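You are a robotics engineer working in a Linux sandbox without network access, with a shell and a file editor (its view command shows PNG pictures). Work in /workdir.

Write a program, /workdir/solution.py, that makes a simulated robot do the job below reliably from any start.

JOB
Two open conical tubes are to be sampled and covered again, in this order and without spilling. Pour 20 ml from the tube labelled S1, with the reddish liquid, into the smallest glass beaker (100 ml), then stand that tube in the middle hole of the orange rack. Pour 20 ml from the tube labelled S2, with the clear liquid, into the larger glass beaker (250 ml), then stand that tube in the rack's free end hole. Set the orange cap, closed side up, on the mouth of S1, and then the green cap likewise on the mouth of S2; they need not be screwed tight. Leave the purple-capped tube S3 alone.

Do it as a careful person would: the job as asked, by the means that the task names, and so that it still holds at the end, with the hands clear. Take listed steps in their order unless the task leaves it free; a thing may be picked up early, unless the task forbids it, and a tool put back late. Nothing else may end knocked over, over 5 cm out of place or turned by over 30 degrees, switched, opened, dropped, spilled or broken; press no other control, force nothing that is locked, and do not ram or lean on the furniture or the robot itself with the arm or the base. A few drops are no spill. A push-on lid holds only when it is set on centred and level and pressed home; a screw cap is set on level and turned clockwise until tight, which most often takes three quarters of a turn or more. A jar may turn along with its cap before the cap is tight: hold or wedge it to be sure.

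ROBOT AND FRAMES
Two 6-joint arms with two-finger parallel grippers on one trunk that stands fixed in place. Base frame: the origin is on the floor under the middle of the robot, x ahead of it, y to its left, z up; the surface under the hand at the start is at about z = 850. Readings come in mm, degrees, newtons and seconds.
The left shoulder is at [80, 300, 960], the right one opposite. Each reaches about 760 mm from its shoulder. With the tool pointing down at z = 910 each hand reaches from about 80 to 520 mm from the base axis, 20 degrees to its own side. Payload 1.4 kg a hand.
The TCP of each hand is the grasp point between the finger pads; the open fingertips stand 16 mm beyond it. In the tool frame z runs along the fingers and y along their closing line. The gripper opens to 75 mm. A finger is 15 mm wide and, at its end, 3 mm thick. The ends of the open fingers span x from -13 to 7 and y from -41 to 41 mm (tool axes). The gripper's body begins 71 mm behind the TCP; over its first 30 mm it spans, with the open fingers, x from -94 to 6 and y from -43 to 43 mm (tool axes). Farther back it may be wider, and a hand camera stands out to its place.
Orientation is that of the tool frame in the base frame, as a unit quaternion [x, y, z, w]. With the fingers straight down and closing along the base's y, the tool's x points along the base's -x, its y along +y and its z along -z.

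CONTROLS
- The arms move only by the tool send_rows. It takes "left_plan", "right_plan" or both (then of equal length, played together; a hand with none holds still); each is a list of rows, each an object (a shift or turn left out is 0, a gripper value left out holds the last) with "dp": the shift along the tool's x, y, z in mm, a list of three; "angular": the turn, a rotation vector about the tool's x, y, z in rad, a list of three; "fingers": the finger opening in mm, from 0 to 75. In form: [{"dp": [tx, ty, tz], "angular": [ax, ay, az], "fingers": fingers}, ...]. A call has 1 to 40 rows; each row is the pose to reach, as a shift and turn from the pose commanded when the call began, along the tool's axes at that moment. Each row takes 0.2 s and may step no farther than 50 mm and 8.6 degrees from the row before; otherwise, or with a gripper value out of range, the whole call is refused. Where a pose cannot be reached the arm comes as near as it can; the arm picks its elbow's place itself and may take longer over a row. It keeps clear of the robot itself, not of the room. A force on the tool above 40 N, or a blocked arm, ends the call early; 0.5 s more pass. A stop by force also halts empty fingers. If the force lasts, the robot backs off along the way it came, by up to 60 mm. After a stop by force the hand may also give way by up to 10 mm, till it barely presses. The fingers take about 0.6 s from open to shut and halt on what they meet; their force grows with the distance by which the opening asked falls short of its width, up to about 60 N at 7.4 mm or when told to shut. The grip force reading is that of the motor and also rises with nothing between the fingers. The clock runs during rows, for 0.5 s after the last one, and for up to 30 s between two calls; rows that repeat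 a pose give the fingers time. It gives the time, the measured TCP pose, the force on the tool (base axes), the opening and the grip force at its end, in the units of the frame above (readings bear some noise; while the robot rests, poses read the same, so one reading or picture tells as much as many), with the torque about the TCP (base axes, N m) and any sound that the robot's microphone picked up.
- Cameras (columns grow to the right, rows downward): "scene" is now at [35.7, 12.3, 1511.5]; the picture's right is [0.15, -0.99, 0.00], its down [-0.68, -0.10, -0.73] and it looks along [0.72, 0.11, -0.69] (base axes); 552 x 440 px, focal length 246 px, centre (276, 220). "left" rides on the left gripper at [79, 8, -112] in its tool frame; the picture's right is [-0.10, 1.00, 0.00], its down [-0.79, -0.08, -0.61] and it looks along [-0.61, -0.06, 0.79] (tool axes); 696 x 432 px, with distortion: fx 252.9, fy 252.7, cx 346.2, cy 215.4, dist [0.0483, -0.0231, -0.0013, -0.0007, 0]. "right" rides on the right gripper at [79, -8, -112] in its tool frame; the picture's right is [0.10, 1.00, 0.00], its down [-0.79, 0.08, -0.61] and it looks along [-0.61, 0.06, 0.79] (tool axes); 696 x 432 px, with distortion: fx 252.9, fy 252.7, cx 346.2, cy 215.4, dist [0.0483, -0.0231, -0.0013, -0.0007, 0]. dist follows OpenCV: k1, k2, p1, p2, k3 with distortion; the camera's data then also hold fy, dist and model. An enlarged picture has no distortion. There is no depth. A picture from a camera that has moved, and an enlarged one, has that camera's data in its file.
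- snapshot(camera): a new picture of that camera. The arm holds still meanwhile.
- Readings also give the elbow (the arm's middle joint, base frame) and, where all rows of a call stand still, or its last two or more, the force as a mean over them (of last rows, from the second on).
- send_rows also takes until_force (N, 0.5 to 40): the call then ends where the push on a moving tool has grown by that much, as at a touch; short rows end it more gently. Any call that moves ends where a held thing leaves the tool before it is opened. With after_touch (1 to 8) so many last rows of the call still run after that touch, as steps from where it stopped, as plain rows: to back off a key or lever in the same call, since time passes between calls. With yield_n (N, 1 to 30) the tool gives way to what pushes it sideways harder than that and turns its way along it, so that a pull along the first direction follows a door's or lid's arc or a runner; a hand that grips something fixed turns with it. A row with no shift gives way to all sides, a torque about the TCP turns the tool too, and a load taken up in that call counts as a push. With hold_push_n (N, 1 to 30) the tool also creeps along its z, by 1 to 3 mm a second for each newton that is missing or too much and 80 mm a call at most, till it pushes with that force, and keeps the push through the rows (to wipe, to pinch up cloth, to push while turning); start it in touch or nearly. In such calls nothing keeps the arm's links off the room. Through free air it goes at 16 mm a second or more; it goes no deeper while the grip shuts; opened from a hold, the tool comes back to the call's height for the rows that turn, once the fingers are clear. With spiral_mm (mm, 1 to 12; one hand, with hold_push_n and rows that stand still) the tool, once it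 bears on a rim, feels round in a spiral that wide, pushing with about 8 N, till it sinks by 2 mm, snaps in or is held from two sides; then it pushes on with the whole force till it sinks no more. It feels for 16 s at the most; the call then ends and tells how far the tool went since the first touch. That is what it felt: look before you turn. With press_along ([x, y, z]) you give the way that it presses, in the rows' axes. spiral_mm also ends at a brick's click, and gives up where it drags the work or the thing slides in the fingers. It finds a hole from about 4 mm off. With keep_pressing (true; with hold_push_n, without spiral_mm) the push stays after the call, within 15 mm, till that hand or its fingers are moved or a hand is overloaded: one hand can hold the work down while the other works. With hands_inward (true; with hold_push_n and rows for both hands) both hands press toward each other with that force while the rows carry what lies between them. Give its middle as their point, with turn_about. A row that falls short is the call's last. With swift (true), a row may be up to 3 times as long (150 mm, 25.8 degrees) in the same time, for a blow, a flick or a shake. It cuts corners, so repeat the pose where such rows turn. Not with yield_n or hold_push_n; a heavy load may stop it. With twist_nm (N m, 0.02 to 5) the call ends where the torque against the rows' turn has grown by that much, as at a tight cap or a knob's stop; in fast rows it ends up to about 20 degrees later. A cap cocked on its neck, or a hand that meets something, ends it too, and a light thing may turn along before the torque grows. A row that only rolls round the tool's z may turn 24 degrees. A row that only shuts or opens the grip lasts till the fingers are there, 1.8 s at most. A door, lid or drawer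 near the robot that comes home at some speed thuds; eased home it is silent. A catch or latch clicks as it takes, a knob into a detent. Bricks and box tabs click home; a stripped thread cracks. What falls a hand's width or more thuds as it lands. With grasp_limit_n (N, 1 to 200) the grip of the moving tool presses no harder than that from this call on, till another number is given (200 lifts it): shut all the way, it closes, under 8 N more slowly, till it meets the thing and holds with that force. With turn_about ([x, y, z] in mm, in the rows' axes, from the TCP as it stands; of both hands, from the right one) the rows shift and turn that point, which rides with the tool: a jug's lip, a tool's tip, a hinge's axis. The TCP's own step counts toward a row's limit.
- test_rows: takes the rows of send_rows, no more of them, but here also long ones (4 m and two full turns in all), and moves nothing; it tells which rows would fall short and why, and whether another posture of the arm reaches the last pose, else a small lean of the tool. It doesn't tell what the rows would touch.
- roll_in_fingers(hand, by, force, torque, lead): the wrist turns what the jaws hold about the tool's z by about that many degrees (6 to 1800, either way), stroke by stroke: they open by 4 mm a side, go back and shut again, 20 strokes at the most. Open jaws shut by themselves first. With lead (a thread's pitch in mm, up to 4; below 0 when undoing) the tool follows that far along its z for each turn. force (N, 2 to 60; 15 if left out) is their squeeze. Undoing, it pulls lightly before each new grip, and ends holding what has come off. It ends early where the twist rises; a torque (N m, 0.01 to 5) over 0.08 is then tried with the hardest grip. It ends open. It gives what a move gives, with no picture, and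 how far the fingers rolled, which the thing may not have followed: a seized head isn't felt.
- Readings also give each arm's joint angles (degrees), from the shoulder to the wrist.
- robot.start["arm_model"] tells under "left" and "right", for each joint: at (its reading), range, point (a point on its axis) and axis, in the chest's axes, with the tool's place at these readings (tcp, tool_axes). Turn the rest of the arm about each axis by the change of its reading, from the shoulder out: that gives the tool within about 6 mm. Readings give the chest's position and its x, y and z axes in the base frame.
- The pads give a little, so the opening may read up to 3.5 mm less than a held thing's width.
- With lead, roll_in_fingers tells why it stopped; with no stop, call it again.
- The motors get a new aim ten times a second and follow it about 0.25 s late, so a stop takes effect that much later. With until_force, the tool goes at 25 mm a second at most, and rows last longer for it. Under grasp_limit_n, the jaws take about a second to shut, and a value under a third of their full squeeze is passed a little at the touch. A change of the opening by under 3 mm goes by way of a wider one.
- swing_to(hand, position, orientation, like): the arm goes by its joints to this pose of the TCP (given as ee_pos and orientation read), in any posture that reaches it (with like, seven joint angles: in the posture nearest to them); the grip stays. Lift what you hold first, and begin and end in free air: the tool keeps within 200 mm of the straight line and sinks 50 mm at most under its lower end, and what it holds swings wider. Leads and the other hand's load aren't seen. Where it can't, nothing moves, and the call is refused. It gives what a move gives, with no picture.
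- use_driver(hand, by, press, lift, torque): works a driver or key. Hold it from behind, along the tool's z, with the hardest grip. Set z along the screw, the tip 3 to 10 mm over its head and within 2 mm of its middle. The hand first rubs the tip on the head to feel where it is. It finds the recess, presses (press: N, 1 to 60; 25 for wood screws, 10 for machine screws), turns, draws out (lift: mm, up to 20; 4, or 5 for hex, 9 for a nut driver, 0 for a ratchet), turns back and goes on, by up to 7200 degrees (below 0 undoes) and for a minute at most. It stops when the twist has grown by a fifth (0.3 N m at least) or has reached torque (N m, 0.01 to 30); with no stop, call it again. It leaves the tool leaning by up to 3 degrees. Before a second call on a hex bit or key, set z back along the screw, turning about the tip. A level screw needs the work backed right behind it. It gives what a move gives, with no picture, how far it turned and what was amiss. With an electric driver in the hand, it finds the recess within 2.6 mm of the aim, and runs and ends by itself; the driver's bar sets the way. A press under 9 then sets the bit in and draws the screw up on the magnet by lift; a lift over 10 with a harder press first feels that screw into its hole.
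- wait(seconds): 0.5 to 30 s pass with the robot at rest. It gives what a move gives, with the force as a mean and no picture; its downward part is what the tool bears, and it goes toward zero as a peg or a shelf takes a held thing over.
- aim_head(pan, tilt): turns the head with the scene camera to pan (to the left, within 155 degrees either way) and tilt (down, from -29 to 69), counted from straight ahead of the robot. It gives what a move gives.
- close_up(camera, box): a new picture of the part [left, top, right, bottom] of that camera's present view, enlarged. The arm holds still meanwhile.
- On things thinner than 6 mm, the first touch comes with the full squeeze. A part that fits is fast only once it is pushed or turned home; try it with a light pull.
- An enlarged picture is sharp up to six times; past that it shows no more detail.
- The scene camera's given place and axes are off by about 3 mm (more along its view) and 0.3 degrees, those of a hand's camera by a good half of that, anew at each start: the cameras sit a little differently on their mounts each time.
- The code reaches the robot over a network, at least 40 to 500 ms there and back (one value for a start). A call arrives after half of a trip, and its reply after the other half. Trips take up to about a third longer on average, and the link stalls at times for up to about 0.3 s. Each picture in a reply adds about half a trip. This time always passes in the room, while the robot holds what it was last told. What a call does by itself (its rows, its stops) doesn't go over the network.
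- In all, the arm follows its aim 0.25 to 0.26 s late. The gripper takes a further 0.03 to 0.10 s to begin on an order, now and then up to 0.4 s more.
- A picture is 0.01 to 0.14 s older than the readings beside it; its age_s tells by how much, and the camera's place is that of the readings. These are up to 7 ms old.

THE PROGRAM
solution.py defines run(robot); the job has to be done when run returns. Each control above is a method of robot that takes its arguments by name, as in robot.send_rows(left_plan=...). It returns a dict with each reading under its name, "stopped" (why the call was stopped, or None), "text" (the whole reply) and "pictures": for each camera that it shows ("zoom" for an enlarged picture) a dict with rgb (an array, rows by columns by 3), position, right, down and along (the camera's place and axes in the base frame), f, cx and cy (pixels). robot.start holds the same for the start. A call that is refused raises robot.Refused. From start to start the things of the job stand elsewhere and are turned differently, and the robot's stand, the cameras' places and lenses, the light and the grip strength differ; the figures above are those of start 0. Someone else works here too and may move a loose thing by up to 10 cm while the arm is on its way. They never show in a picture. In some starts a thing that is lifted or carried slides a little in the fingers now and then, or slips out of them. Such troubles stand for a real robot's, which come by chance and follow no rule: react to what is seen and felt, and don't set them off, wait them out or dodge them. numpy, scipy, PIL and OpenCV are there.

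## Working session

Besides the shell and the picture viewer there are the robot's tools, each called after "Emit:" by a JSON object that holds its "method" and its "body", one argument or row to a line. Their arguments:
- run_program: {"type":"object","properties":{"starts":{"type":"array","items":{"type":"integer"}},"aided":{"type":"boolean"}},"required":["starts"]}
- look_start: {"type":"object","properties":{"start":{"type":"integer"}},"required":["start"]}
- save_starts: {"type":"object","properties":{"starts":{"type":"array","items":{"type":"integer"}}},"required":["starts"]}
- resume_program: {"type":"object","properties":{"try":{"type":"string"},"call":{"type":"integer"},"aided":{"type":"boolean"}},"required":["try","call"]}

Start 0 reads:
time: 0.0
left_ee_pos: [399.5, 299.8, 885.5]
left_orientation: [0.001, 1.0, -0.005, 0.005]
left_wrist_force: [-0.7, -0.1, -0.3]
left_wrist_torque: [0.01, 0.0, -0.02]
left_grip_width: 75.0
left_grasp_force: 0.1
left_joint angles: [-0.2, 26.7, 0.0, 93.1, 59.6, 89.5, -0.3]
left_elbow: [198.5, 301.1, 1196.8]
right_ee_pos: [397.6, -303.1, 884.5]
right_orientation: [0.0, 1.0, -0.005, 0.002]
right_wrist_force: [-0.4, -0.9, 0.2]
right_wrist_torque: [-0.01, 0.0, 0.01]
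right_grip_width: 75.0
right_grasp_force: 0.1
right_joint angles: [-0.3, 26.7, 0.0, 93.3, 59.7, 90.5, -0.3]
right_elbow: [199.5, -300.5, 1194.0]
chest position: [0.0, -0.1, 960.0]
chest axes: [[1.0, 0.0, 0.0], [0.0, 1.0, 0.0], [0.0, 0.0, 1.0]]
head pan, tilt: [8.6, 43.3]
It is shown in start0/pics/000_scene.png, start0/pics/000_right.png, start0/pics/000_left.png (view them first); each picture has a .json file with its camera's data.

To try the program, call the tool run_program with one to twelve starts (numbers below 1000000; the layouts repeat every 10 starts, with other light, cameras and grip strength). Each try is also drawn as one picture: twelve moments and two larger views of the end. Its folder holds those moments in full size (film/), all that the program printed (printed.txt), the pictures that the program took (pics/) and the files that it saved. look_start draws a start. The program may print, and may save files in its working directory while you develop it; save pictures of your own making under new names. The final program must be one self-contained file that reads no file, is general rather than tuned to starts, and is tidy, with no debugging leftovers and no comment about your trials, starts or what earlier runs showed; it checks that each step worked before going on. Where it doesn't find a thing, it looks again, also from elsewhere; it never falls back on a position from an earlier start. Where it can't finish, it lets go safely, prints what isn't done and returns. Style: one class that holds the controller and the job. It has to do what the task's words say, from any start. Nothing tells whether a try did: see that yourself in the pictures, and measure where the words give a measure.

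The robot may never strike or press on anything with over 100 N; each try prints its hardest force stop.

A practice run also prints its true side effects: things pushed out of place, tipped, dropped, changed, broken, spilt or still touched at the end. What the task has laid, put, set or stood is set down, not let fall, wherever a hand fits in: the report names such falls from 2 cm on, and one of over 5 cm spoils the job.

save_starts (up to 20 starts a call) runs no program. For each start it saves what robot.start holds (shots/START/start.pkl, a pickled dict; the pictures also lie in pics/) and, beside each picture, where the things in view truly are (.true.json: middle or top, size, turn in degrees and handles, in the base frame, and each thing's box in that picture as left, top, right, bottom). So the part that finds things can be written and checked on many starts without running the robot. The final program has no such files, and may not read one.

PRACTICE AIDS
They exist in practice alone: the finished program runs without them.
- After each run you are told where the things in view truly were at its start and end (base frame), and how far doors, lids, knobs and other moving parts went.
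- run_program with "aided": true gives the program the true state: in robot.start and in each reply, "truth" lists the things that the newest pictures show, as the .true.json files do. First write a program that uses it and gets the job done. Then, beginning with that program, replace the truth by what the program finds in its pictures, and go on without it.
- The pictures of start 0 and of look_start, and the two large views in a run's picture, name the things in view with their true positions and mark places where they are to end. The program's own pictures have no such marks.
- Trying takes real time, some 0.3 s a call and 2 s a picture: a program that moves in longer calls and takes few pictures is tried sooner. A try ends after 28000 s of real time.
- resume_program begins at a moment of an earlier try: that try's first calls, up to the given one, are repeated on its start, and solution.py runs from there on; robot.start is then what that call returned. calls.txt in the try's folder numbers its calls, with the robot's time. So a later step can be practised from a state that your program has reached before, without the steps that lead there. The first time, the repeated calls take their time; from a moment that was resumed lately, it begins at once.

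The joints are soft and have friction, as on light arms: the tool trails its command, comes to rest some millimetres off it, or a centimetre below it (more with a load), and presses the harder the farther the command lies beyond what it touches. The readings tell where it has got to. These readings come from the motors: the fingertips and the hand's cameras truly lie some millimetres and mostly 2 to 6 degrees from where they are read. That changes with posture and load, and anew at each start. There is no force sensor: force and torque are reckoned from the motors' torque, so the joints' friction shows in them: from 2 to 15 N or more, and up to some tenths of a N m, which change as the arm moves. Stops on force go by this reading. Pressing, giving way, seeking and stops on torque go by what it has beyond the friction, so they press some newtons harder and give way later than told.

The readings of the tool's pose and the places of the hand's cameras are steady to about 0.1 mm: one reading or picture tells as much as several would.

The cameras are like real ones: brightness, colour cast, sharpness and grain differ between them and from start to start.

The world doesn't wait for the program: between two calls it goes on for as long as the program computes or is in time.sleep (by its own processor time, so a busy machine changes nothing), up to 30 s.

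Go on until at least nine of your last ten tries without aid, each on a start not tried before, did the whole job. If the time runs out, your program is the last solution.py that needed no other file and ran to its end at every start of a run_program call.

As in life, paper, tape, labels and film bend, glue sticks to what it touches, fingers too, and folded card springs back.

```bash
cd /workdir; ls -laR . | head -50; cat start0/pics/*.json; nproc; free -g; python3 -c "import sys; print(sys.version)"; pip list 2>/dev/null | head -50
```

```text
.:
total 16
drwxr-xr-x  4 agent agent 4096 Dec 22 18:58 .
drwxr-xr-x 22 root  root  4096 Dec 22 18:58 ..
drwxr-xr-x  2 agent agent 4096 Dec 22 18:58 pics
drwxr-xr-x  3 agent agent 4096 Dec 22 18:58 start0

./pics:
total 8
drwxr-xr-x 2 agent agent 4096 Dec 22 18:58 .
drwxr-xr-x 4 agent agent 4096 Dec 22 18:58 ..

./start0:
total 12
drwxr-xr-x 3 agent agent 4096 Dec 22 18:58 .
drwxr-xr-x 4 agent agent 4096 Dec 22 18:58 ..
drwxr-xr-x 2 agent agent 4096 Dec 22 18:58 pics

./start0/pics:
total 1072
drwxr-xr-x 2 agent agent   4096 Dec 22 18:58 .
drwxr-xr-x 3 agent agent   4096 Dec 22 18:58 ..
-rw-r--r-- 1 agent agent    277 Jan  1  1970 000_left.json
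-rw-r--r-- 1 agent agent 352505 Jan  1  1970 000_left.png
-rw-r--r-- 1 agent agent    274 Jan  1  1970 000_right.json
-rw-r--r-- 1 agent agent 342332 Jan  1  1970 000_right.png
-rw-r--r-- 1 agent agent    194 Jan  1  1970 000_scene.json
-rw-r--r-- 1 agent agent 375984 Jan  1  1970 000_scene.png
{"position": [318.9, 308.8, 996.6], "right": [0.0989, 0.9951, -0.0093], "down": [0.7803, -0.0717, 0.6213], "along": [0.6175, -0.0687, -0.7835], "f": 252.9, "cx": 346.2, "cy": 215.4, "fy": 252.7, "dist": [0.0483, -0.0231, -0.0013, -0.0007, 0], "model": "radial", "age_s": 0.132}{"position": [317.8, -309.5, 995.7], "right": [-0.099, 0.9951, -0.009], "down": [0.7847, 0.0836, 0.6142], "along": [0.6119, 0.0538, -0.7891], "f": 252.9, "cx": 346.2, "cy": 215.4, "fy": 252.7, "dist": [0.0483, -0.0231, -0.0013, -0.0007, 0], "model": "radial", "age_s": 0.14}{"position": [35.7, 12.3, 1511.5], "right": [0.1491, -0.9888, 0.0], "down": [-0.6782, -0.1023, -0.7277], "along": [0.7196, 0.1085, -0.6858], "f": 245.6, "cx": 276.0, "cy": 220.0, "age_s": 0.124}2
               total        used        free      shared  buff/cache   available
Mem:               3           0           3           0           0           3
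Swap:              0           0           0
3.13.15 (main, Aug  5 2026, 12:25:43) [GCC 15.3.0]
```

View /workdir/start0/pics/000_scene.png

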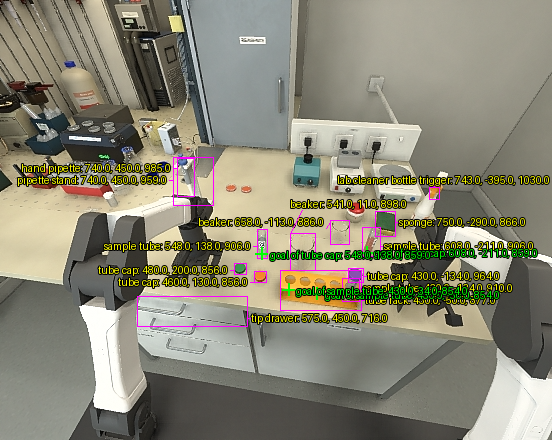

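View /workdir/start0/pics/000_right.png

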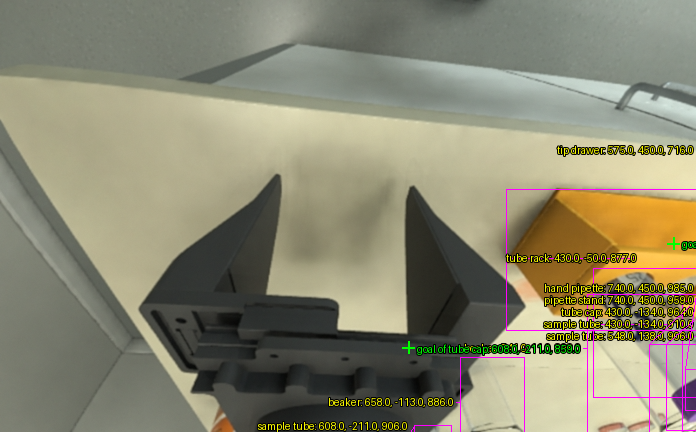

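View /workdir/start0/pics/000_left.png

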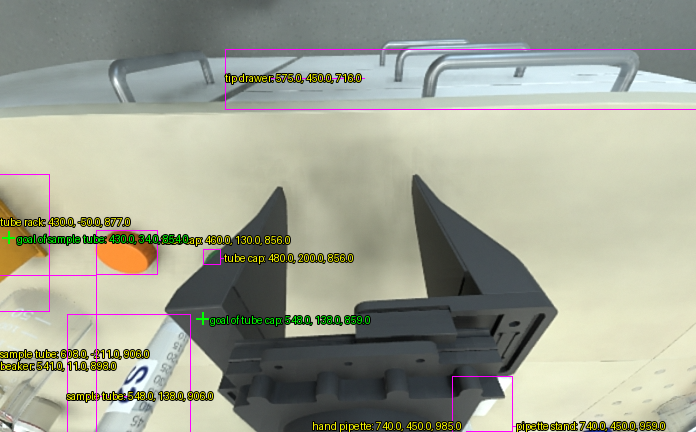

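Emit:
{"method": "save_starts", "body": {
  "starts": [0,1,2,3,4,5,6,7,8,9,10,11,12,13,14,15,16,17,18,19]
}}

```text
shots/0: start.pkl, pics/000_scene.true.json, pics/000_right.true.json, pics/000_left.true.json
shots/1: start.pkl, pics/000_scene.true.json, pics/000_right.true.json, pics/000_left.true.json
shots/2: start.pkl, pics/000_scene.true.json, pics/000_right.true.json, pics/000_left.true.json
shots/3: start.pkl, pics/000_scene.true.json, pics/000_right.true.json, pics/000_left.true.json
shots/4: start.pkl, pics/000_scene.true.json, pics/000_right.true.json, pics/000_left.true.json
shots/5: start.pkl, pics/000_scene.true.json, pics/000_right.true.json, pics/000_left.true.json
shots/6: start.pkl, pics/000_scene.true.json, pics/000_right.true.json, pics/000_left.true.json
shots/7: start.pkl, pics/000_scene.true.json, pics/000_right.true.json, pics/000_left.true.json
shots/8: start.pkl, pics/000_scene.true.json, pics/000_right.true.json, pics/000_left.true.json
shots/9: start.pkl, pics/000_scene.true.json, pics/000_right.true.json, pics/000_left.true.json
shots/10: start.pkl, pics/000_scene.true.json, pics/000_right.true.json, pics/000_left.true.json
shots/11: start.pkl, pics/000_scene.true.json, pics/000_right.true.json, pics/000_left.true.json
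shots/12: start.pkl, pics/000_scene.true.json, pics/000_right.true.json, pics/000_left.true.json
shots/13: start.pkl, pics/000_scene.true.json, pics/000_right.true.json, pics/000_left.true.json
shots/14: start.pkl, pics/000_scene.true.json, pics/000_right.true.json, pics/000_left.true.json
shots/15: start.pkl, pics/000_scene.true.json, pics/000_right.true.json, pics/000_left.true.json
shots/16: start.pkl, pics/000_scene.true.json, pics/000_right.true.json, pics/000_left.true.json
shots/17: start.pkl, pics/000_scene.true.json, pics/000_right.true.json, pics/000_left.true.json
shots/18: start.pkl, pics/000_scene.true.json, pics/000_right.true.json, pics/000_left.true.json
shots/19: start.pkl, pics/000_scene.true.json, pics/000_right.true.json, pics/000_left.true.json
```

```bash
cd /workdir; ls shots/0 shots/0/pics; cat shots/0/pics/000_scene.true.json; python3 -c "
import pickle, numpy as np
d=pickle.load(open('shots/0/start.pkl','rb'))
for k,v in d.items():
    if k=='pictures':
        for c,p in v.items(): print(c,{a:(b.shape if hasattr(b,'shape') else b) for a,b in p.items()})
    else: print(k,':',v)
"; python3 -c "import cv2, scipy, numpy, PIL; print(cv2.__version__, scipy.__version__, numpy.__version__, PIL.__version__)"; python3 -c "import matplotlib" ; python3 -c "import torch"; which gcc g++
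```

```text
shots/0:
pics
start.pkl

shots/0/pics:
000_left.json
000_left.png
000_left.true.json
000_right.json
000_right.png
000_right.true.json
000_scene.json
000_scene.png
000_scene.true.json
{"time_s": 0.0, "things": [{"name": "sample tube", "centre": [608.0, -211.0, 906.0], "size": [29.0, 28.0, 113.0], "yaw": -131.0, "tilt": 0, "foot_top_z": [850.0, 963.0], "box": [362, 227, 380, 256]}, {"name": "beaker", "centre": [658.0, -113.0, 886.0], "size": [55.0, 55.0, 71.0], "yaw": 34.0, "tilt": 0, "foot_top_z": [850.0, 921.0], "box": [330, 220, 349, 244]}, {"name": "tube rack hole 3", "top": [430.0, -50.0, 854.0], "size": [32.0, 32.0], "yaw": -90.0}, {"name": "sample tube", "centre": [548.0, 138.0, 906.0], "size": [29.0, 28.0, 113.0], "yaw": -178.0, "tilt": 0, "foot_top_z": [850.0, 963.0], "box": [257, 229, 267, 258]}, {"name": "beaker", "centre": [541.0, 11.0, 898.0], "size": [75.0, 75.0, 96.0], "yaw": -131.0, "tilt": 0, "foot_top_z": [850.0, 946.0], "box": [290, 233, 315, 270]}, {"name": "tube rack hole 1", "top": [430.0, 34.0, 854.0], "size": [32.0, 32.0], "yaw": -90.0}, {"name": "tube cap", "centre": [460.0, 130.0, 856.0], "size": [35.0, 35.0, 12.0], "yaw": -90.0, "tilt": 0, "foot_top_z": [850.0, 862.0], "box": [254, 271, 266, 282]}, {"name": "tube cap", "centre": [480.0, 200.0, 856.0], "size": [35.0, 35.0, 12.0], "yaw": -90.0, "tilt": 0, "foot_top_z": [850.0, 862.0], "box": [234, 263, 246, 274]}, {"name": "sample tube", "centre": [430.0, -134.0, 910.0], "size": [29.0, 28.0, 113.0], "yaw": -90.0, "tilt": 0, "foot_top_z": [854.0, 967.0], "box": [342, 278, 359, 301]}, {"name": "tube cap", "centre": [430.0, -134.0, 964.0], "size": [35.0, 35.0, 12.0], "yaw": -90.0, "tilt": 0, "foot_top_z": [958.0, 970.0], "box": [348, 268, 363, 282]}, {"name": "tube rack", "centre": [430.0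, -50.0, 877.0], "size": [220.0, 72.0, 55.0], "yaw": -90.0, "tilt": 0, "foot_top_z": [850.0, 905.0], "box": [280, 270, 361, 310]}, {"name": "tip drawer", "centre": [575.0, 450.0, 716.0], "handles": [[346.0, 450.0, 762.0]], "moves": "slides", "axis": [-1.0, 0.0, 0.0], "now": 0.0, "shut_open": [0.0, 380.0], "box": [137, 296, 247, 326]}, {"name": "sponge", "centre": [750.0, -290.0, 866.0], "corners": [[799.0, -268.0, 853.0], [711.0, -253.0, 853.0], [701.0, -312.0, 867.0], [789.0, -327.0, 879.0]], "top_z": 882.0, "box": [375, 211, 395, 236]}, {"name": "lab cleaner bottle trigger", "centre": [743.0, -395.0, 1030.0], "handles": [[738.0, -391.0, 1025.0]], "moves": "turns", "axis": [-0.5, -0.87, 0.0], "pivot": [747.0, -397.0, 1053.0], "now": -0.0, "shut_open": [0.0, 20.0], "box": [429, 187, 439, 199]}, {"name": "pipette stand", "centre": [740.0, 450.0, 959.0], "size": [100.0, 120.0, 219.0], "yaw": -90.0, "tilt": 0, "foot_top_z": [850.0, 1069.0], "box": [173, 157, 213, 205]}, {"name": "hand pipette", "centre": [740.0, 450.0, 985.0], "size": [34.0, 34.0, 183.0], "yaw": -90.0, "tilt": 180, "foot_top_z": [894.0, 1077.0], "box": [177, 158, 194, 196]}]}stopped : None
text : time: 0.0
left_ee_pos: [399.5, 299.8, 885.5]
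left_orientation: [0.001, 1.0, -0.005, 0.005]
left_wrist_force: [-0.7, -0.1, -0.3]
left_wrist_torque: [0.01, 0.0, -0.02]
left_grip_width: 75.0
left_grasp_force: 0.1
left_joint angles: [-0.2, 26.7, 0.0, 93.1, 59.6, 89.5, -0.3]
left_elbow: [198.5, 301.1, 1196.8]
right_ee_pos: [397.6, -303.1, 884.5]
right_orientation: [0.0, 1.0, -0.005, 0.002]
right_wrist_force: [-0.4, -0.9, 0.2]
right_wrist_torque: [-0.01, 0.0, 0.01]
right_grip_width: 75.0
right_grasp_force: 0.1
right_joint angles: [-0.3, 26.7, 0.0, 93.3, 59.7, 90.5, -0.3]
right_elbow: [199.5, -300.5, 1194.0]
chest position: [0.0, -0.1, 960.0]
chest axes: [[1.0, 0.0, 0.0], [0.0, 1.0, 0.0], [0.0, 0.0, 1.0]]
head pan, tilt: [8.6, 43.3]
time : 0.0
left_ee_pos : [399.5, 299.8, 885.5]
left_orientation : [0.001, 1.0, -0.005, 0.005]
left_wrist_force : [-0.7, -0.1, -0.3]
left_wrist_torque : [0.01, 0.0, -0.02]
left_grip_width : 75.0
left_grasp_force : 0.1
left_joint angles : [-0.2, 26.7, 0.0, 93.1, 59.6, 89.5, -0.3]
left_elbow : [198.5, 301.1, 1196.8]
right_ee_pos : [397.6, -303.1, 884.5]
right_orientation : [0.0, 1.0, -0.005, 0.002]
right_wrist_force : [-0.4, -0.9, 0.2]
right_wrist_torque : [-0.01, 0.0, 0.01]
right_grip_width : 75.0
right_grasp_force : 0.1
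right_joint angles : [-0.3, 26.7, 0.0, 93.3, 59.7, 90.5, -0.3]
right_elbow : [199.5, -300.5, 1194.0]
chest position : [0.0, -0.1, 960.0]
chest axes : [[1.0, 0.0, 0.0], [0.0, 1.0, 0.0], [0.0, 0.0, 1.0]]
head pan, tilt : [8.6, 43.3]
scene {'position': (3,), 'right': (3,), 'down': (3,), 'along': (3,), 'f': 245.6, 'cx': 276.0, 'cy': 220.0, 'age_s': 0.124, 'rgb': (440, 552, 3)}
right {'position': (3,), 'right': (3,), 'down': (3,), 'along': (3,), 'f': 252.9, 'cx': 346.2, 'cy': 215.4, 'fy': 252.7, 'dist': (5,), 'model': 'radial', 'age_s': 0.14, 'rgb': (432, 696, 3)}
left {'position': (3,), 'right': (3,), 'down': (3,), 'along': (3,), 'f': 252.9, 'cx': 346.2, 'cy': 215.4, 'fy': 252.7, 'dist': (5,), 'model': 'radial', 'age_s': 0.132, 'rgb': (432, 696, 3)}
arm_model : {'left': {'at': [-0.18, 26.69, 0.0, 93.1, 59.62, 89.47, -0.3], 'range': [[-148.0, 173.0], [-88.0, 118.0], [0.0, 0.0], [2.0, 175.0], [-88.0, 88.0], [2.0, 178.0], [-118.0, 118.0]], 'point': [[60.0, 300.0, -40.9], [80.0, 300.0, 0.0], [80.0, 300.0, 0.0], [198.6, 300.4, 235.9], [441.0, 301.2, 166.2], [481.3, 301.3, 92.6], [442.1, 300.9, 56.9]], 'axis': [[0.0, 0.0, -1.0], [-0.0032, 1.0, 0.0], [0.0, 0.0, 0.0], [-0.0032, 1.0, 0.0], [-0.0032, 1.0, 0.0], [0.9999, 0.0032, 0.0102], [-0.0103, 0.0092, 0.9999]], 'slides': [False, False, False, False, False, False, False], 'tcp': [399.5, 299.8, -74.5], 'tool_axes': [[-0.9999, 0.002, -0.0103], [0.0021, 1.0, -0.0092], [0.0103, -0.0092, -0.9999]]}, 'right': {'at': [-0.27, 26.73, 0.0, 93.35, 59.73, 90.45, -0.31], 'range': [[-148.0, 173.0], [-88.0, 118.0], [0.0, 0.0], [2.0, 175.0], [-88.0, 88.0], [2.0, 178.0], [-118.0, 118.0]], 'point': [[60.0, -300.0, -40.9], [80.0, -300.1, 0.0], [80.0, -300.1, 0.0], [198.7, -300.6, 235.8], [440.8, -301.8, 164.9], [480.6, -302.0, 91.1], [441.2, -302.1, 55.6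]], 'axis': [[0.0, 0.0, 1.0], [0.0048, 1.0, 0.0], [0.0, 0.0, 0.0], [0.0048, 1.0, 0.0], [0.0048, 1.0, 0.0], [-1.0, 0.0048, -0.0034], [0.0034, -0.0079, -1.0]], 'slides': [False, False, False, False, False, False, False], 'tcp': [397.6, -303.2, -75.5], 'tool_axes': [[-1.0, -0.0006, -0.0034], [-0.0005, 1.0, -0.0079], [0.0034, -0.0079, -1.0]]}}
4.12.0 1.16.1 2.3.5 12.3.0Traceback (most recent call last):
  File "<string>", line 1, in <module>
    import matplotlib
ModuleNotFoundError: No module named 'matplotlib'
Traceback (most recent call last):
  File "<string>", line 1, in <module>
    import torch
ModuleNotFoundError: No module named 'torch'
which: no gcc in (/usr/local/sbin:/usr/local/bin:/usr/sbin:/usr/bin:/sbin:/bin)
which: no g++ in (/usr/local/sbin:/usr/local/bin:/usr/sbin:/usr/bin:/sbin:/bin)
```

```bash
cd /workdir; mkdir -p tmp; cat > tmp/a.py <<'E'
import pickle, json, numpy as np, cv2
ims=[]
for s in range(20):
    d=pickle.load(open(f'shots/{s}/start.pkl','rb'))
    t=json.load(open(f'shots/{s}/pics/000_scene.true.json'))
    print(s, d['head pan, tilt'], d['left_ee_pos'], d['right_ee_pos'], d['pictures']['scene']['position'], d['pictures']['scene']['f'])
    if s<12:
      for th in t['things']:
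        if any(k in th['name'] for k in ['tube','beaker']):
            print('    ',th['name'],th.get('centre',th.get('top')),th['size'],th['yaw'])
        else: print('       (',th['name'],th.get('centre',th.get('top')),')')
    ims.append(d['pictures']['scene']['rgb'])
for k in range(0,12,4):
    m=np.vstack([np.hstack(ims[k:k+2]),np.hstack(ims[k+2:k+4])])
    cv2.imwrite(f'tmp/m{k}.png',cv2.resize(m[:,:,::-1],None,fx=1.5,fy=1.5,interpolation=cv2.INTER_CUBIC))
E
python3 tmp/a.py
```

```text
0 [8.6, 43.3] [399.5, 299.8, 885.5] [397.6, -303.1, 884.5] [  35.7   12.3 1511.5] 245.6
     sample tube [608.0, -211.0, 906.0] [29.0, 28.0, 113.0] -131.0
     beaker [658.0, -113.0, 886.0] [55.0, 55.0, 71.0] 34.0
     tube rack hole 3 [430.0, -50.0, 854.0] [32.0, 32.0] -90.0
     sample tube [548.0, 138.0, 906.0] [29.0, 28.0, 113.0] -178.0
     beaker [541.0, 11.0, 898.0] [75.0, 75.0, 96.0] -131.0
     tube rack hole 1 [430.0, 34.0, 854.0] [32.0, 32.0] -90.0
     tube cap [460.0, 130.0, 856.0] [35.0, 35.0, 12.0] -90.0
     tube cap [480.0, 200.0, 856.0] [35.0, 35.0, 12.0] -90.0
     sample tube [430.0, -134.0, 910.0] [29.0, 28.0, 113.0] -90.0
     tube cap [430.0, -134.0, 964.0] [35.0, 35.0, 12.0] -90.0
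     tube rack [430.0, -50.0, 877.0] [220.0, 72.0, 55.0] -90.0
       ( tip drawer [575.0, 450.0, 716.0] )
       ( sponge [750.0, -290.0, 866.0] )
       ( lab cleaner bottle trigger [743.0, -395.0, 1030.0] )
       ( pipette stand [740.0, 450.0, 959.0] )
       ( hand pipette [740.0, 450.0, 985.0] )
1 [-3.0, 49.7] [394.4, 300.0, 889.4] [397.6, -300.5, 885.4] [  31.1   -4.  1502.5] 207.8
     sample tube [504.0, -146.0, 906.0] [29.0, 28.0, 113.0] -13.0
     beaker [588.0, -86.0, 886.0] [55.0, 55.0, 71.0] -41.0
     tube rack hole 3 [430.0, 0.0, 854.0] [32.0, 32.0] -90.0
     sample tube [623.0, 158.0, 906.0] [29.0, 28.0, 113.0] 54.0
     beaker [555.0, 37.0, 898.0] [75.0, 75.0, 96.0] 23.0
     tube rack hole 1 [430.0, 84.0, 854.0] [32.0, 32.0] -90.0
     tube cap [460.0, 180.0, 856.0] [35.0, 35.0, 12.0] -90.0
     tube cap [480.0, 250.0, 856.0] [35.0, 35.0, 12.0] -90.0
     sample tube [430.0, -84.0, 910.0] [29.0, 28.0, 113.0] -90.0
     tube cap [430.0, -84.0, 964.0] [35.0, 35.0, 12.0] -90.0
     tube rack [430.0, 0.0, 877.0] [220.0, 72.0, 55.0] -90.0
       ( tip drawer [575.0, 500.0, 716.0] )
       ( sponge [750.0, -240.0, 866.0] )
       ( lab cleaner bottle trigger [743.0, -345.0, 1030.0] )
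       ( lab cleaner bottle [770.0, -360.0, 962.0] )
       ( pipette stand [740.0, 500.0, 959.0] )
2 [4.8, 53.6] [399.0, 300.2, 885.3] [396.2, -300.7, 884.2] [  27.3    6.2 1497.4] 242.3
     sample tube [599.0, -274.0, 906.0] [29.0, 28.0, 113.0] -150.0
     beaker [618.0, -115.0, 886.0] [55.0, 55.0, 71.0] 157.0
     sample tube [463.0, 99.0, 906.0] [29.0, 28.0, 113.0] 27.0
     beaker [489.0, 10.0, 898.0] [75.0, 75.0, 96.0] -69.0
     tube rack hole 1 [380.0, 34.0, 854.0] [32.0, 32.0] -90.0
     tube cap [410.0, 130.0, 856.0] [35.0, 35.0, 12.0] -90.0
     tube cap [430.0, 200.0, 856.0] [35.0, 35.0, 12.0] -90.0
     sample tube [380.0, -134.0, 910.0] [29.0, 28.0, 113.0] -90.0
     tube cap [380.0, -134.0, 964.0] [35.0, 35.0, 12.0] -90.0
     tube rack [380.0, -50.0, 877.0] [220.0, 72.0, 55.0] -90.0
       ( tip drawer [525.0, 450.0, 716.0] )
       ( sponge [700.0, -290.0, 866.0] )
       ( pipette stand [690.0, 450.0, 959.0] )
       ( lab cleaner bottle trigger [693.0, -395.0, 1030.0] )
       ( lab cleaner bottle [720.0, -410.0, 962.0] )
       ( hand pipette [690.0, 450.0, 985.0] )
3 [-11.3, 39.0] [396.9, 299.7, 886.1] [306.5, -300.6, 884.7] [  38.   -16.9 1517.9] 217.3
     sample tube [509.0, -277.0, 906.0] [29.0, 28.0, 113.0] 148.0
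     beaker [666.0, -135.0, 886.0] [55.0, 55.0, 71.0] 155.0
     tube rack hole 3 [430.0, -50.0, 854.0] [32.0, 32.0] -90.0
     sample tube [594.0, 124.0, 906.0] [29.0, 28.0, 113.0] 96.0
     beaker [563.0, 28.0, 898.0] [75.0, 75.0, 96.0] 140.0
     tube rack hole 1 [430.0, 34.0, 854.0] [32.0, 32.0] -90.0
     tube cap [460.0, 130.0, 856.0] [35.0, 35.0, 12.0] -90.0
     tube cap [480.0, 200.0, 856.0] [35.0, 35.0, 12.0] -90.0
     sample tube [430.0, -134.0, 910.0] [29.0, 28.0, 113.0] -90.0
     tube cap [430.0, -134.0, 964.0] [35.0, 35.0, 12.0] -90.0
     tube rack [430.0, -50.0, 877.0] [220.0, 72.0, 55.0] -90.0
       ( tip drawer [575.0, 450.0, 716.0] )
       ( pipette stand [740.0, 450.0, 959.0] )
       ( hand pipette [740.0, 450.0, 985.0] )Traceback (most recent call last):
  File "/workdir/tmp/a.py", line 10, in <module>
    print('    ',th['name'],th.get('centre',th.get('top')),th['size'],th['yaw'])
                                                           ~~^^^^^^^^
KeyError: 'size'
```

View /workdir/tmp/m0.png

```text
The path /workdir/tmp/m0.png does not exist. Please provide a valid path.
```

```bash
cd /workdir; sed -i "s/th\['size'\],th\['yaw'\]/th.get('size'),th.get('yaw')/; s/else: print('       (.*$/elif 'pip' not in th['name'] and 'drawer' not in th['name']: print('       (',th['name'],th.get('centre',th.get('top')),')')/" tmp/a.py; python3 tmp/a.py | tail -n +56
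```

```text
     tube drawer [571.0, 450.0, 539.0] None None
       ( sponge [750.0, -290.0, 866.0] )
4 [4.4, 56.4] [397.3, 300.6, 891.3] [308.6, -299.8, 885.3] [  24.4    5.4 1493.8] 264.4
     sample tube [563.0, -251.0, 906.0] [29.0, 28.0, 113.0] -30.0
     beaker [461.0, -235.0, 886.0] [55.0, 55.0, 71.0] 64.0
     tube rack hole 3 [380.0, -50.0, 854.0] [32.0, 32.0] -90.0
     sample tube [496.0, 83.0, 906.0] [29.0, 28.0, 113.0] -119.0
     beaker [542.0, -28.0, 898.0] [75.0, 75.0, 96.0] -7.0
     tube rack hole 1 [380.0, 34.0, 854.0] [32.0, 32.0] -90.0
     tube cap [410.0, 130.0, 856.0] [35.0, 35.0, 12.0] -90.0
     tube cap [430.0, 200.0, 856.0] [35.0, 35.0, 12.0] -90.0
     sample tube [380.0, -134.0, 910.0] [29.0, 28.0, 113.0] -90.0
     tube cap [380.0, -134.0, 964.0] [35.0, 35.0, 12.0] -90.0
     tube rack [380.0, -50.0, 877.0] [220.0, 72.0, 55.0] -90.0
       ( sponge [700.0, -290.0, 866.0] )
5 [-2.9, 52.2] [398.5, 300.0, 885.0] [303.8, -299.2, 884.7] [  28.8   -3.9 1499.3] 246.1
     sample tube [488.0, -225.0, 906.0] [29.0, 28.0, 113.0] 49.0
     beaker [651.0, -93.0, 886.0] [55.0, 55.0, 71.0] 39.0
     tube rack hole 3 [430.0, 50.0, 854.0] [32.0, 32.0] -90.0
     sample tube [642.0, 151.0, 906.0] [29.0, 28.0, 113.0] -173.0
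     beaker [546.0, 86.0, 898.0] [75.0, 75.0, 96.0] 39.0
     tube rack hole 1 [430.0, 134.0, 854.0] [32.0, 32.0] -90.0
     tube cap [460.0, 230.0, 856.0] [35.0, 35.0, 12.0] -90.0
     tube cap [480.0, 300.0, 856.0] [35.0, 35.0, 12.0] -90.0
     tube rack [430.0, 50.0, 877.0] [220.0, 72.0, 55.0] -90.0
     sample tube [430.0, -34.0, 910.0] [29.0, 28.0, 113.0] -90.0
     tube cap [430.0, -34.0, 964.0] [35.0, 35.0, 12.0] -90.0
6 [14.7, 52.5] [396.4, 297.8, 885.2] [397.8, -301.0, 884.3] [  26.3   18.9 1498.8] 264.6
     sample tube [483.0, -123.0, 906.0] [29.0, 28.0, 113.0] -26.0
     beaker [631.0, -116.0, 886.0] [55.0, 55.0, 71.0] -65.0
     tube rack hole 3 [430.0, 50.0, 854.0] [32.0, 32.0] -90.0
     sample tube [530.0, 113.0, 906.0] [29.0, 28.0, 113.0] 170.0
     beaker [658.0, 185.0, 898.0] [75.0, 75.0, 96.0] 34.0
     tube rack hole 1 [430.0, 134.0, 854.0] [32.0, 32.0] -90.0
     tube cap [460.0, 230.0, 856.0] [35.0, 35.0, 12.0] -90.0
     tube cap [480.0, 300.0, 856.0] [35.0, 35.0, 12.0] -90.0
     tube rack [430.0, 50.0, 877.0] [220.0, 72.0, 55.0] -90.0
     sample tube [430.0, -34.0, 910.0] [29.0, 28.0, 113.0] -90.0
     tube cap [430.0, -34.0, 964.0] [35.0, 35.0, 12.0] -90.0
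       ( sponge [750.0, -190.0, 866.0] )
       ( lab cleaner bottle trigger [743.0, -295.0, 1030.0] )
       ( lab cleaner bottle [770.0, -310.0, 962.0] )
7 [-8.0, 52.2] [397.9, 297.7, 885.5] [396.0, -303.4, 884.5] [  28.2  -10.5 1499.2] 219.5
     sample tube [531.0, -212.0, 906.0] [29.0, 28.0, 113.0] 173.0
     beaker [589.0, -108.0, 886.0] [55.0, 55.0, 71.0] -177.0
     tube rack hole 3 [430.0, 0.0, 854.0] [32.0, 32.0] -90.0
     sample tube [541.0, 204.0, 906.0] [29.0, 28.0, 113.0] -24.0
     beaker [651.0, 91.0, 898.0] [75.0, 75.0, 96.0] -77.0
     tube rack hole 1 [430.0, 84.0, 854.0] [32.0, 32.0] -90.0
     tube cap [460.0, 180.0, 856.0] [35.0, 35.0, 12.0] -90.0
     tube cap [480.0, 250.0, 856.0] [35.0, 35.0, 12.0] -90.0
     sample tube [430.0, -84.0, 910.0] [29.0, 28.0, 113.0] -90.0
     tube cap [430.0, -84.0, 964.0] [35.0, 35.0, 12.0] -90.0
     tube rack [430.0, 0.0, 877.0] [220.0, 72.0, 55.0] -90.0
       ( sponge [750.0, -240.0, 866.0] )
       ( lab cleaner bottle trigger [743.0, -345.0, 1030.0] )
       ( lab cleaner bottle [770.0, -360.0, 962.0] )
8 [9.5, 44.9] [397.0, 301.9, 885.3] [398.3, -302.8, 884.2] [  34.3   13.4 1509.1] 265.1
     sample tube [606.0, -105.0, 906.0] [29.0, 28.0, 113.0] -58.0
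     beaker [518.0, -110.0, 886.0] [55.0, 55.0, 71.0] 108.0
     tube rack hole 3 [430.0, 50.0, 854.0] [32.0, 32.0] -90.0
     sample tube [545.0, 182.0, 906.0] [29.0, 28.0, 113.0] 98.0
     beaker [537.0, 71.0, 898.0] [75.0, 75.0, 96.0] 24.0
     tube rack hole 1 [430.0, 134.0, 854.0] [32.0, 32.0] -90.0
     tube cap [460.0, 230.0, 856.0] [35.0, 35.0, 12.0] -90.0
     tube cap [480.0, 300.0, 856.0] [35.0, 35.0, 12.0] -90.0
     tube rack [430.0, 50.0, 877.0] [220.0, 72.0, 55.0] -90.0
     sample tube [430.0, -34.0, 910.0] [29.0, 28.0, 113.0] -90.0
     tube cap [430.0, -34.0, 964.0] [35.0, 35.0, 12.0] -90.0
       ( sponge [750.0, -190.0, 866.0] )
       ( lab cleaner bottle trigger [743.0, -295.0, 1030.0] )
       ( lab cleaner bottle [770.0, -310.0, 962.0] )
9 [8.1, 46.1] [397.5, 300.8, 884.9] [329.8, -533.7, 887.3] [  33.6   11.3 1507.6] 220.8
     sample tube [525.0, -283.0, 906.0] [29.0, 28.0, 113.0] 69.0
     beaker [481.0, -207.0, 886.0] [55.0, 55.0, 71.0] -80.0
     tube rack hole 3 [430.0, 0.0, 854.0] [32.0, 32.0] -90.0
     sample tube [636.0, 156.0, 906.0] [29.0, 28.0, 113.0] 80.0
     beaker [588.0, 59.0, 898.0] [75.0, 75.0, 96.0] 151.0
     tube rack hole 1 [430.0, 84.0, 854.0] [32.0, 32.0] -90.0
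     tube cap [460.0, 180.0, 856.0] [35.0, 35.0, 12.0] -90.0
     tube cap [480.0, 250.0, 856.0] [35.0, 35.0, 12.0] -90.0
     tube rack [430.0, 0.0, 877.0] [220.0, 72.0, 55.0] -90.0
     sample tube [430.0, -84.0, 910.0] [29.0, 28.0, 113.0] -90.0
     tube cap [430.0, -84.0, 964.0] [35.0, 35.0, 12.0] -90.0
     tube drawer [571.0, 500.0, 539.0] None None
10 [-5.0, 55.7] [399.2, 300.4, 885.4] [397.9, -297.3, 884.4] [  25.1   -6.1 1494.7] 247.9
     sample tube [608.0, -211.0, 906.0] [29.0, 28.0, 113.0] -131.0
     beaker [658.0, -113.0, 886.0] [55.0, 55.0, 71.0] 34.0
     tube rack hole 3 [430.0, -50.0, 854.0] [32.0, 32.0] -90.0
     sample tube [548.0, 138.0, 906.0] [29.0, 28.0, 113.0] -178.0
     beaker [541.0, 11.0, 898.0] [75.0, 75.0, 96.0] -131.0
     tube rack hole 1 [430.0, 34.0, 854.0] [32.0, 32.0] -90.0
     tube cap [460.0, 130.0, 856.0] [35.0, 35.0, 12.0] -90.0
     tube cap [480.0, 200.0, 856.0] [35.0, 35.0, 12.0] -90.0
     sample tube [430.0, -134.0, 910.0] [29.0, 28.0, 113.0] -90.0
     tube cap [430.0, -134.0, 964.0] [35.0, 35.0, 12.0] -90.0
     tube rack [430.0, -50.0, 877.0] [220.0, 72.0, 55.0] -90.0
       ( sponge [750.0, -290.0, 866.0] )
       ( lab cleaner bottle trigger [743.0, -395.0, 1030.0] )
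11 [11.8, 47.5] [395.4, 301.9, 893.0] [396.8, -302.5, 884.1] [  31.6   16.2 1505.6] 216.4
     sample tube [504.0, -146.0, 906.0] [29.0, 28.0, 113.0] -13.0
     beaker [588.0, -86.0, 886.0] [55.0, 55.0, 71.0] -41.0
     tube rack hole 3 [430.0, 0.0, 854.0] [32.0, 32.0] -90.0
     sample tube [623.0, 158.0, 906.0] [29.0, 28.0, 113.0] 54.0
     beaker [555.0, 37.0, 898.0] [75.0, 75.0, 96.0] 23.0
     tube rack hole 1 [430.0, 84.0, 854.0] [32.0, 32.0] -90.0
     tube cap [460.0, 180.0, 856.0] [35.0, 35.0, 12.0] -90.0
     tube cap [480.0, 250.0, 856.0] [35.0, 35.0, 12.0] -90.0
     sample tube [430.0, -84.0, 910.0] [29.0, 28.0, 113.0] -90.0
     tube cap [430.0, -84.0, 964.0] [35.0, 35.0, 12.0] -90.0
     tube rack [430.0, 0.0, 877.0] [220.0, 72.0, 55.0] -90.0
       ( sponge [750.0, -240.0, 866.0] )
       ( lab cleaner bottle trigger [743.0, -345.0, 1030.0] )
       ( lab cleaner bottle [770.0, -360.0, 962.0] )
12 [-10.7, 45.5] [399.0, 302.8, 884.9] [396.2, -300.6, 884.5] [  33.5  -15.  1508.4] 274.6
13 [-14.1, 54.4] [396.7, 302.7, 885.6] [306.5, -302.5, 884.4] [  24.6  -17.8 1496.5] 250.0
14 [-6.4, 59.6] [399.4, 299.4, 894.9] [309.0, -299.9, 885.3] [  20.7   -7.5 1490.1] 252.9
15 [3.6, 58.0] [398.8, 299.8, 884.9] [303.2, -302.2, 884.4] [  22.8    4.4 1492. ] 229.3
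16 [9.7, 48.6] [396.7, 302.7, 885.7] [397.5, -299.9, 884.5] [  31.2   13.1 1504.1] 284.5
17 [-1.6, 52.6] [397.6, 299.8, 884.9] [396.1, -296.3, 884.4] [  28.5   -2.  1498.6] 248.2
18 [21.5, 54.7] [397.2, 299.5, 885.1] [398.5, -300.9, 884.3] [  21.3   26.6 1496. ] 220.5
19 [-8.4, 39.9] [397.9, 299.9, 884.6] [329.9, -533.8, 886.5] [  38.1  -12.4 1516.4] 217.5
```

View /workdir/tmp/m0.png

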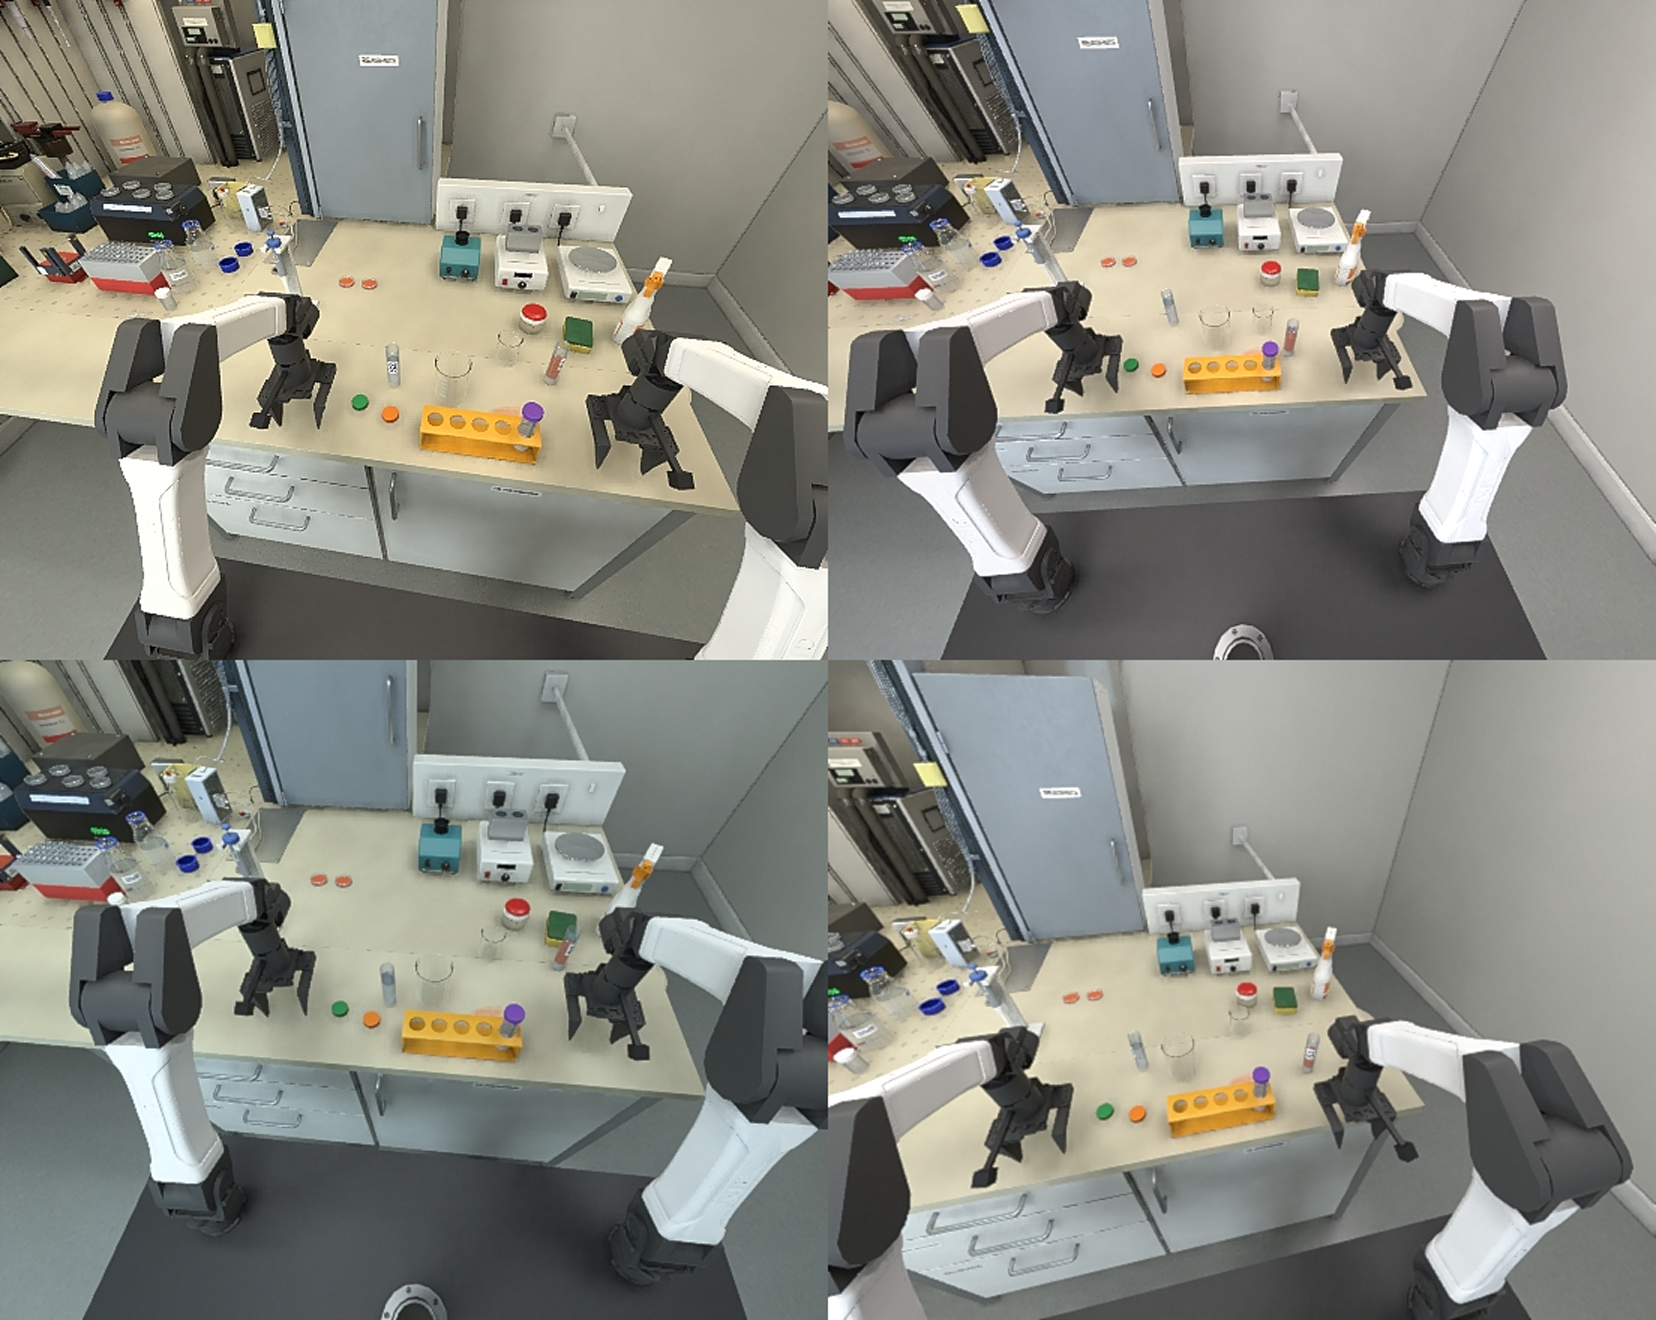

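```bash
cd /workdir; cat > solution.py <<'E'
import numpy as np, pickle
def proj(p,P):
    d=np.array(P,float)-p['position']
    z=d@p['along']
    return np.array([p['cx']+p['f']*(d@p['right'])/z, p['cy']+p['f']*(d@p['down'])/z])
def run(robot):
    s=robot.start
    print(s.keys())
    print(s['truth'])
    r=robot.aim_head(pan=0,tilt=50)
    print(r['text']); print(r.keys(), r['pictures'].keys())
    r=robot.snapshot(camera='scene')
    p=r['pictures']['scene']
    print(r['text'])
    for t in s['truth'] if isinstance(s['truth'],list) else s['truth']['things']:
        if t['name'] in('sample tube','beaker','tube cap','tube rack'):
            u=proj(p,t['centre'])
            w=46
            z=robot.close_up(camera='scene',box=[int(u[0]-w),int(u[1]-w*.8),int(u[0]+w),int(u[1]+w*.8)])
            q=z['pictures']['zoom']
            print(t['name'],{a:(b.shape if a=='rgb' else b) for a,b in q.items()}, z['time'])
    print(z['text'])
E
```

```text
(no output)
```

Emit:
{"method": "run_program", "body": {
  "starts": [0],
  "aided": true
}}

```text
start 0: the program crashed; ended at 1 s after 3 calls; force stops 0; side effects: none; picture: runs/002_start0/film.png
truly, at the start (base frame, mm): sample tube middle [608.0, -211.0, 906.0], turned -131.0 degrees; beaker middle [658.0, -113.0, 886.0], turned 34.0 degrees; tube rack hole 3 top [430.0, -50.0, 854.0], turned -90.0 degrees; sample tube middle [548.0, 138.0, 906.0], turned -178.0 degrees; beaker middle [541.0, 11.0, 898.0], turned -131.0 degrees; tube rack hole 1 top [430.0, 34.0, 854.0], turned -90.0 degrees; tube cap middle [460.0, 130.0, 856.0], turned -90.0 degrees; tube cap middle [480.0, 200.0, 856.0], turned -90.0 degrees; sample tube middle [430.0, -134.0, 910.0], turned -90.0 degrees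; tube cap middle [430.0, -134.0, 964.0], turned -90.0 degrees; tube rack middle [430.0, -50.0, 877.0], turned -90.0 degrees; tip drawer middle [575.0, 450.0, 716.0], slid to 0.0 (shut 0.0, open 380.0); sponge middle [750.0, -290.0, 866.0]; lab cleaner bottle trigger middle [743.0, -395.0, 1030.0], turned to -0.0 degrees (shut 0.0, open 20.0); pipette stand middle [740.0, 450.0, 959.0], turned -90.0 degrees; hand pipette middle [740.0, 450.0, 985.0], turned -90.0 degrees
truly, at the end (base frame, mm): sample tube middle [608.0, -211.0, 906.0], turned -131.0 degrees; beaker middle [658.0, -113.0, 886.0], turned 34.0 degrees; tube rack hole 3 top [430.0, -50.0, 854.0], turned -90.0 degrees; sample tube middle [548.0, 138.0, 906.0], turned -178.0 degrees; beaker middle [541.0, 11.0, 898.0], turned -131.0 degrees; tube rack hole 1 top [430.0, 34.0, 854.0], turned -90.0 degrees; tube cap middle [460.0, 130.0, 856.0], turned -90.0 degrees; tube cap middle [480.0, 200.0, 856.0], turned -90.0 degrees; sample tube middle [430.0, -134.0, 910.0], turned -90.0 degrees; tube cap middle [430.0, -134.0, 964.0], turned -90.0 degrees; tube rack middle [430.0, -50.0, 877.0], turned -90.0 degrees; tip drawer middle [575.0, 450.0, 716.0], slid to 0.0 (shut 0.0, open 380.0); sponge middle [750.0, -290.0, 866.0]; lab cleaner bottle trigger middle [743.0, -395.0, 1030.0], turned to -0.0 degrees (shut 0.0, open 20.0); pipette stand middle [740.0, 450.0, 959.0], turned -90.0 degrees; hand pipette middle [740.0, 450.0, 985.0], turned -90.0 degrees
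truly, parts that move: tip drawer slides from 0 (shut) to 380 (open) mm: 0 at the start, 0 to 0 on the way, 0 at the end; lab cleaner bottle trigger turns from 0 (shut) to 20 (open) degrees: -0 at the start, -0 to -0 on the way, -0 at the end
575.0, 450.0, 716.0], 'handles': [[346.0, 450.0, 762.0]], 'moves': 'slides', 'axis': [-1.0, 0.0, 0.0], 'now': 0.0, 'shut_open': [0.0, 380.0]}, {'name': 'sponge', 'centre': [750.0, -290.0, 866.0], 'corners': [[799.0, -268.0, 853.0], [711.0, -253.0, 853.0], [701.0, -312.0, 867.0], [789.0, -327.0, 879.0]], 'top_z': 882.0}, {'name': 'lab cleaner bottle trigger', 'centre': [743.0, -395.0, 1030.0], 'handles': [[738.0, -391.0, 1025.0]], 'moves': 'turns', 'axis': [-0.5, -0.87, 0.0], 'pivot': [747.0, -397.0, 1053.0], 'now': -0.0, 'shut_open': [0.0, 20.0]}, {'name': 'pipette stand', 'centre': [740.0, 450.0, 959.0], 'size': [100.0, 120.0, 219.0], 'yaw': -90.0, 'tilt': 0, 'foot_top_z': [850.0, 1069.0]}, {'name': 'hand pipette', 'centre': [740.0, 450.0, 985.0], 'size': [34.0, 34.0, 183.0], 'yaw': -90.0, 'tilt': 180, 'foot_top_z': [894.0, 1077.0]}]
time: 1.2
left_ee_pos: [399.5, 300.0, 885.5]
left_orientation: [0.001, 1.0, -0.005, 0.005]
left_wrist_force: [-0.2, -0.8, 0.2]
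left_wrist_torque: [0.05, -0.01, -0.01]
left_grip_width: 75.0
left_grasp_force: 0.1
left_joint angles: [-0.2, 26.7, 0.0, 93.1, 59.6, 89.5, -0.3]
left_elbow: [200.6, 300.5, 1195.5]
right_ee_pos: [397.7, -303.3, 884.5]
right_orientation: [0.0, 1.0, -0.005, 0.002]
right_wrist_force: [-0.9, -0.4, 0.0]
right_wrist_torque: [0.02, 0.0, 0.01]
right_grip_width: 75.0
right_grasp_force: 0.0
right_joint angles: [-0.3, 26.7, 0.0, 93.3, 59.7, 90.5, -0.3]
right_elbow: [199.5, -300.5, 1194.0]
chest position: [0.0, -0.1, 960.0]
chest axes: [[1.0, 0.0, 0.0], [0.0, 1.0, 0.0], [0.0, 0.0, 1.0]]
head pan, tilt: [-0.1, 50.0]
dict_keys(['stopped', 'text', 'time', 'left_ee_pos', 'left_orientation', 'left_wrist_force', 'left_wrist_torque', 'left_grip_width', 'left_grasp_force', 'left_joint angles', 'left_elbow', 'right_ee_pos', 'right_orientation', 'right_wrist_force', 'right_wrist_torque', 'right_grip_width', 'right_grasp_force', 'right_joint angles', 'right_elbow', 'chest position', 'chest axes', 'head pan, tilt', 'truth', 'pictures']) dict_keys([])
taken
Traceback (most recent call last):
  File "solution.py", line 21, in run
    print(t['name'],{a:(b.shape if a=='rgb' else b) for a,b in q.items()}, z['time'])
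                                                                           ~^^^^^^^^
KeyError: 'time'
```

```bash
cd /workdir; sed -i "s/, z\['time'\])/, z.keys())/; s/^    print(s\['truth'\])//; s/print(r\['text'\]); print(r.keys.*//" solution.py
```

```text
(no output)
```

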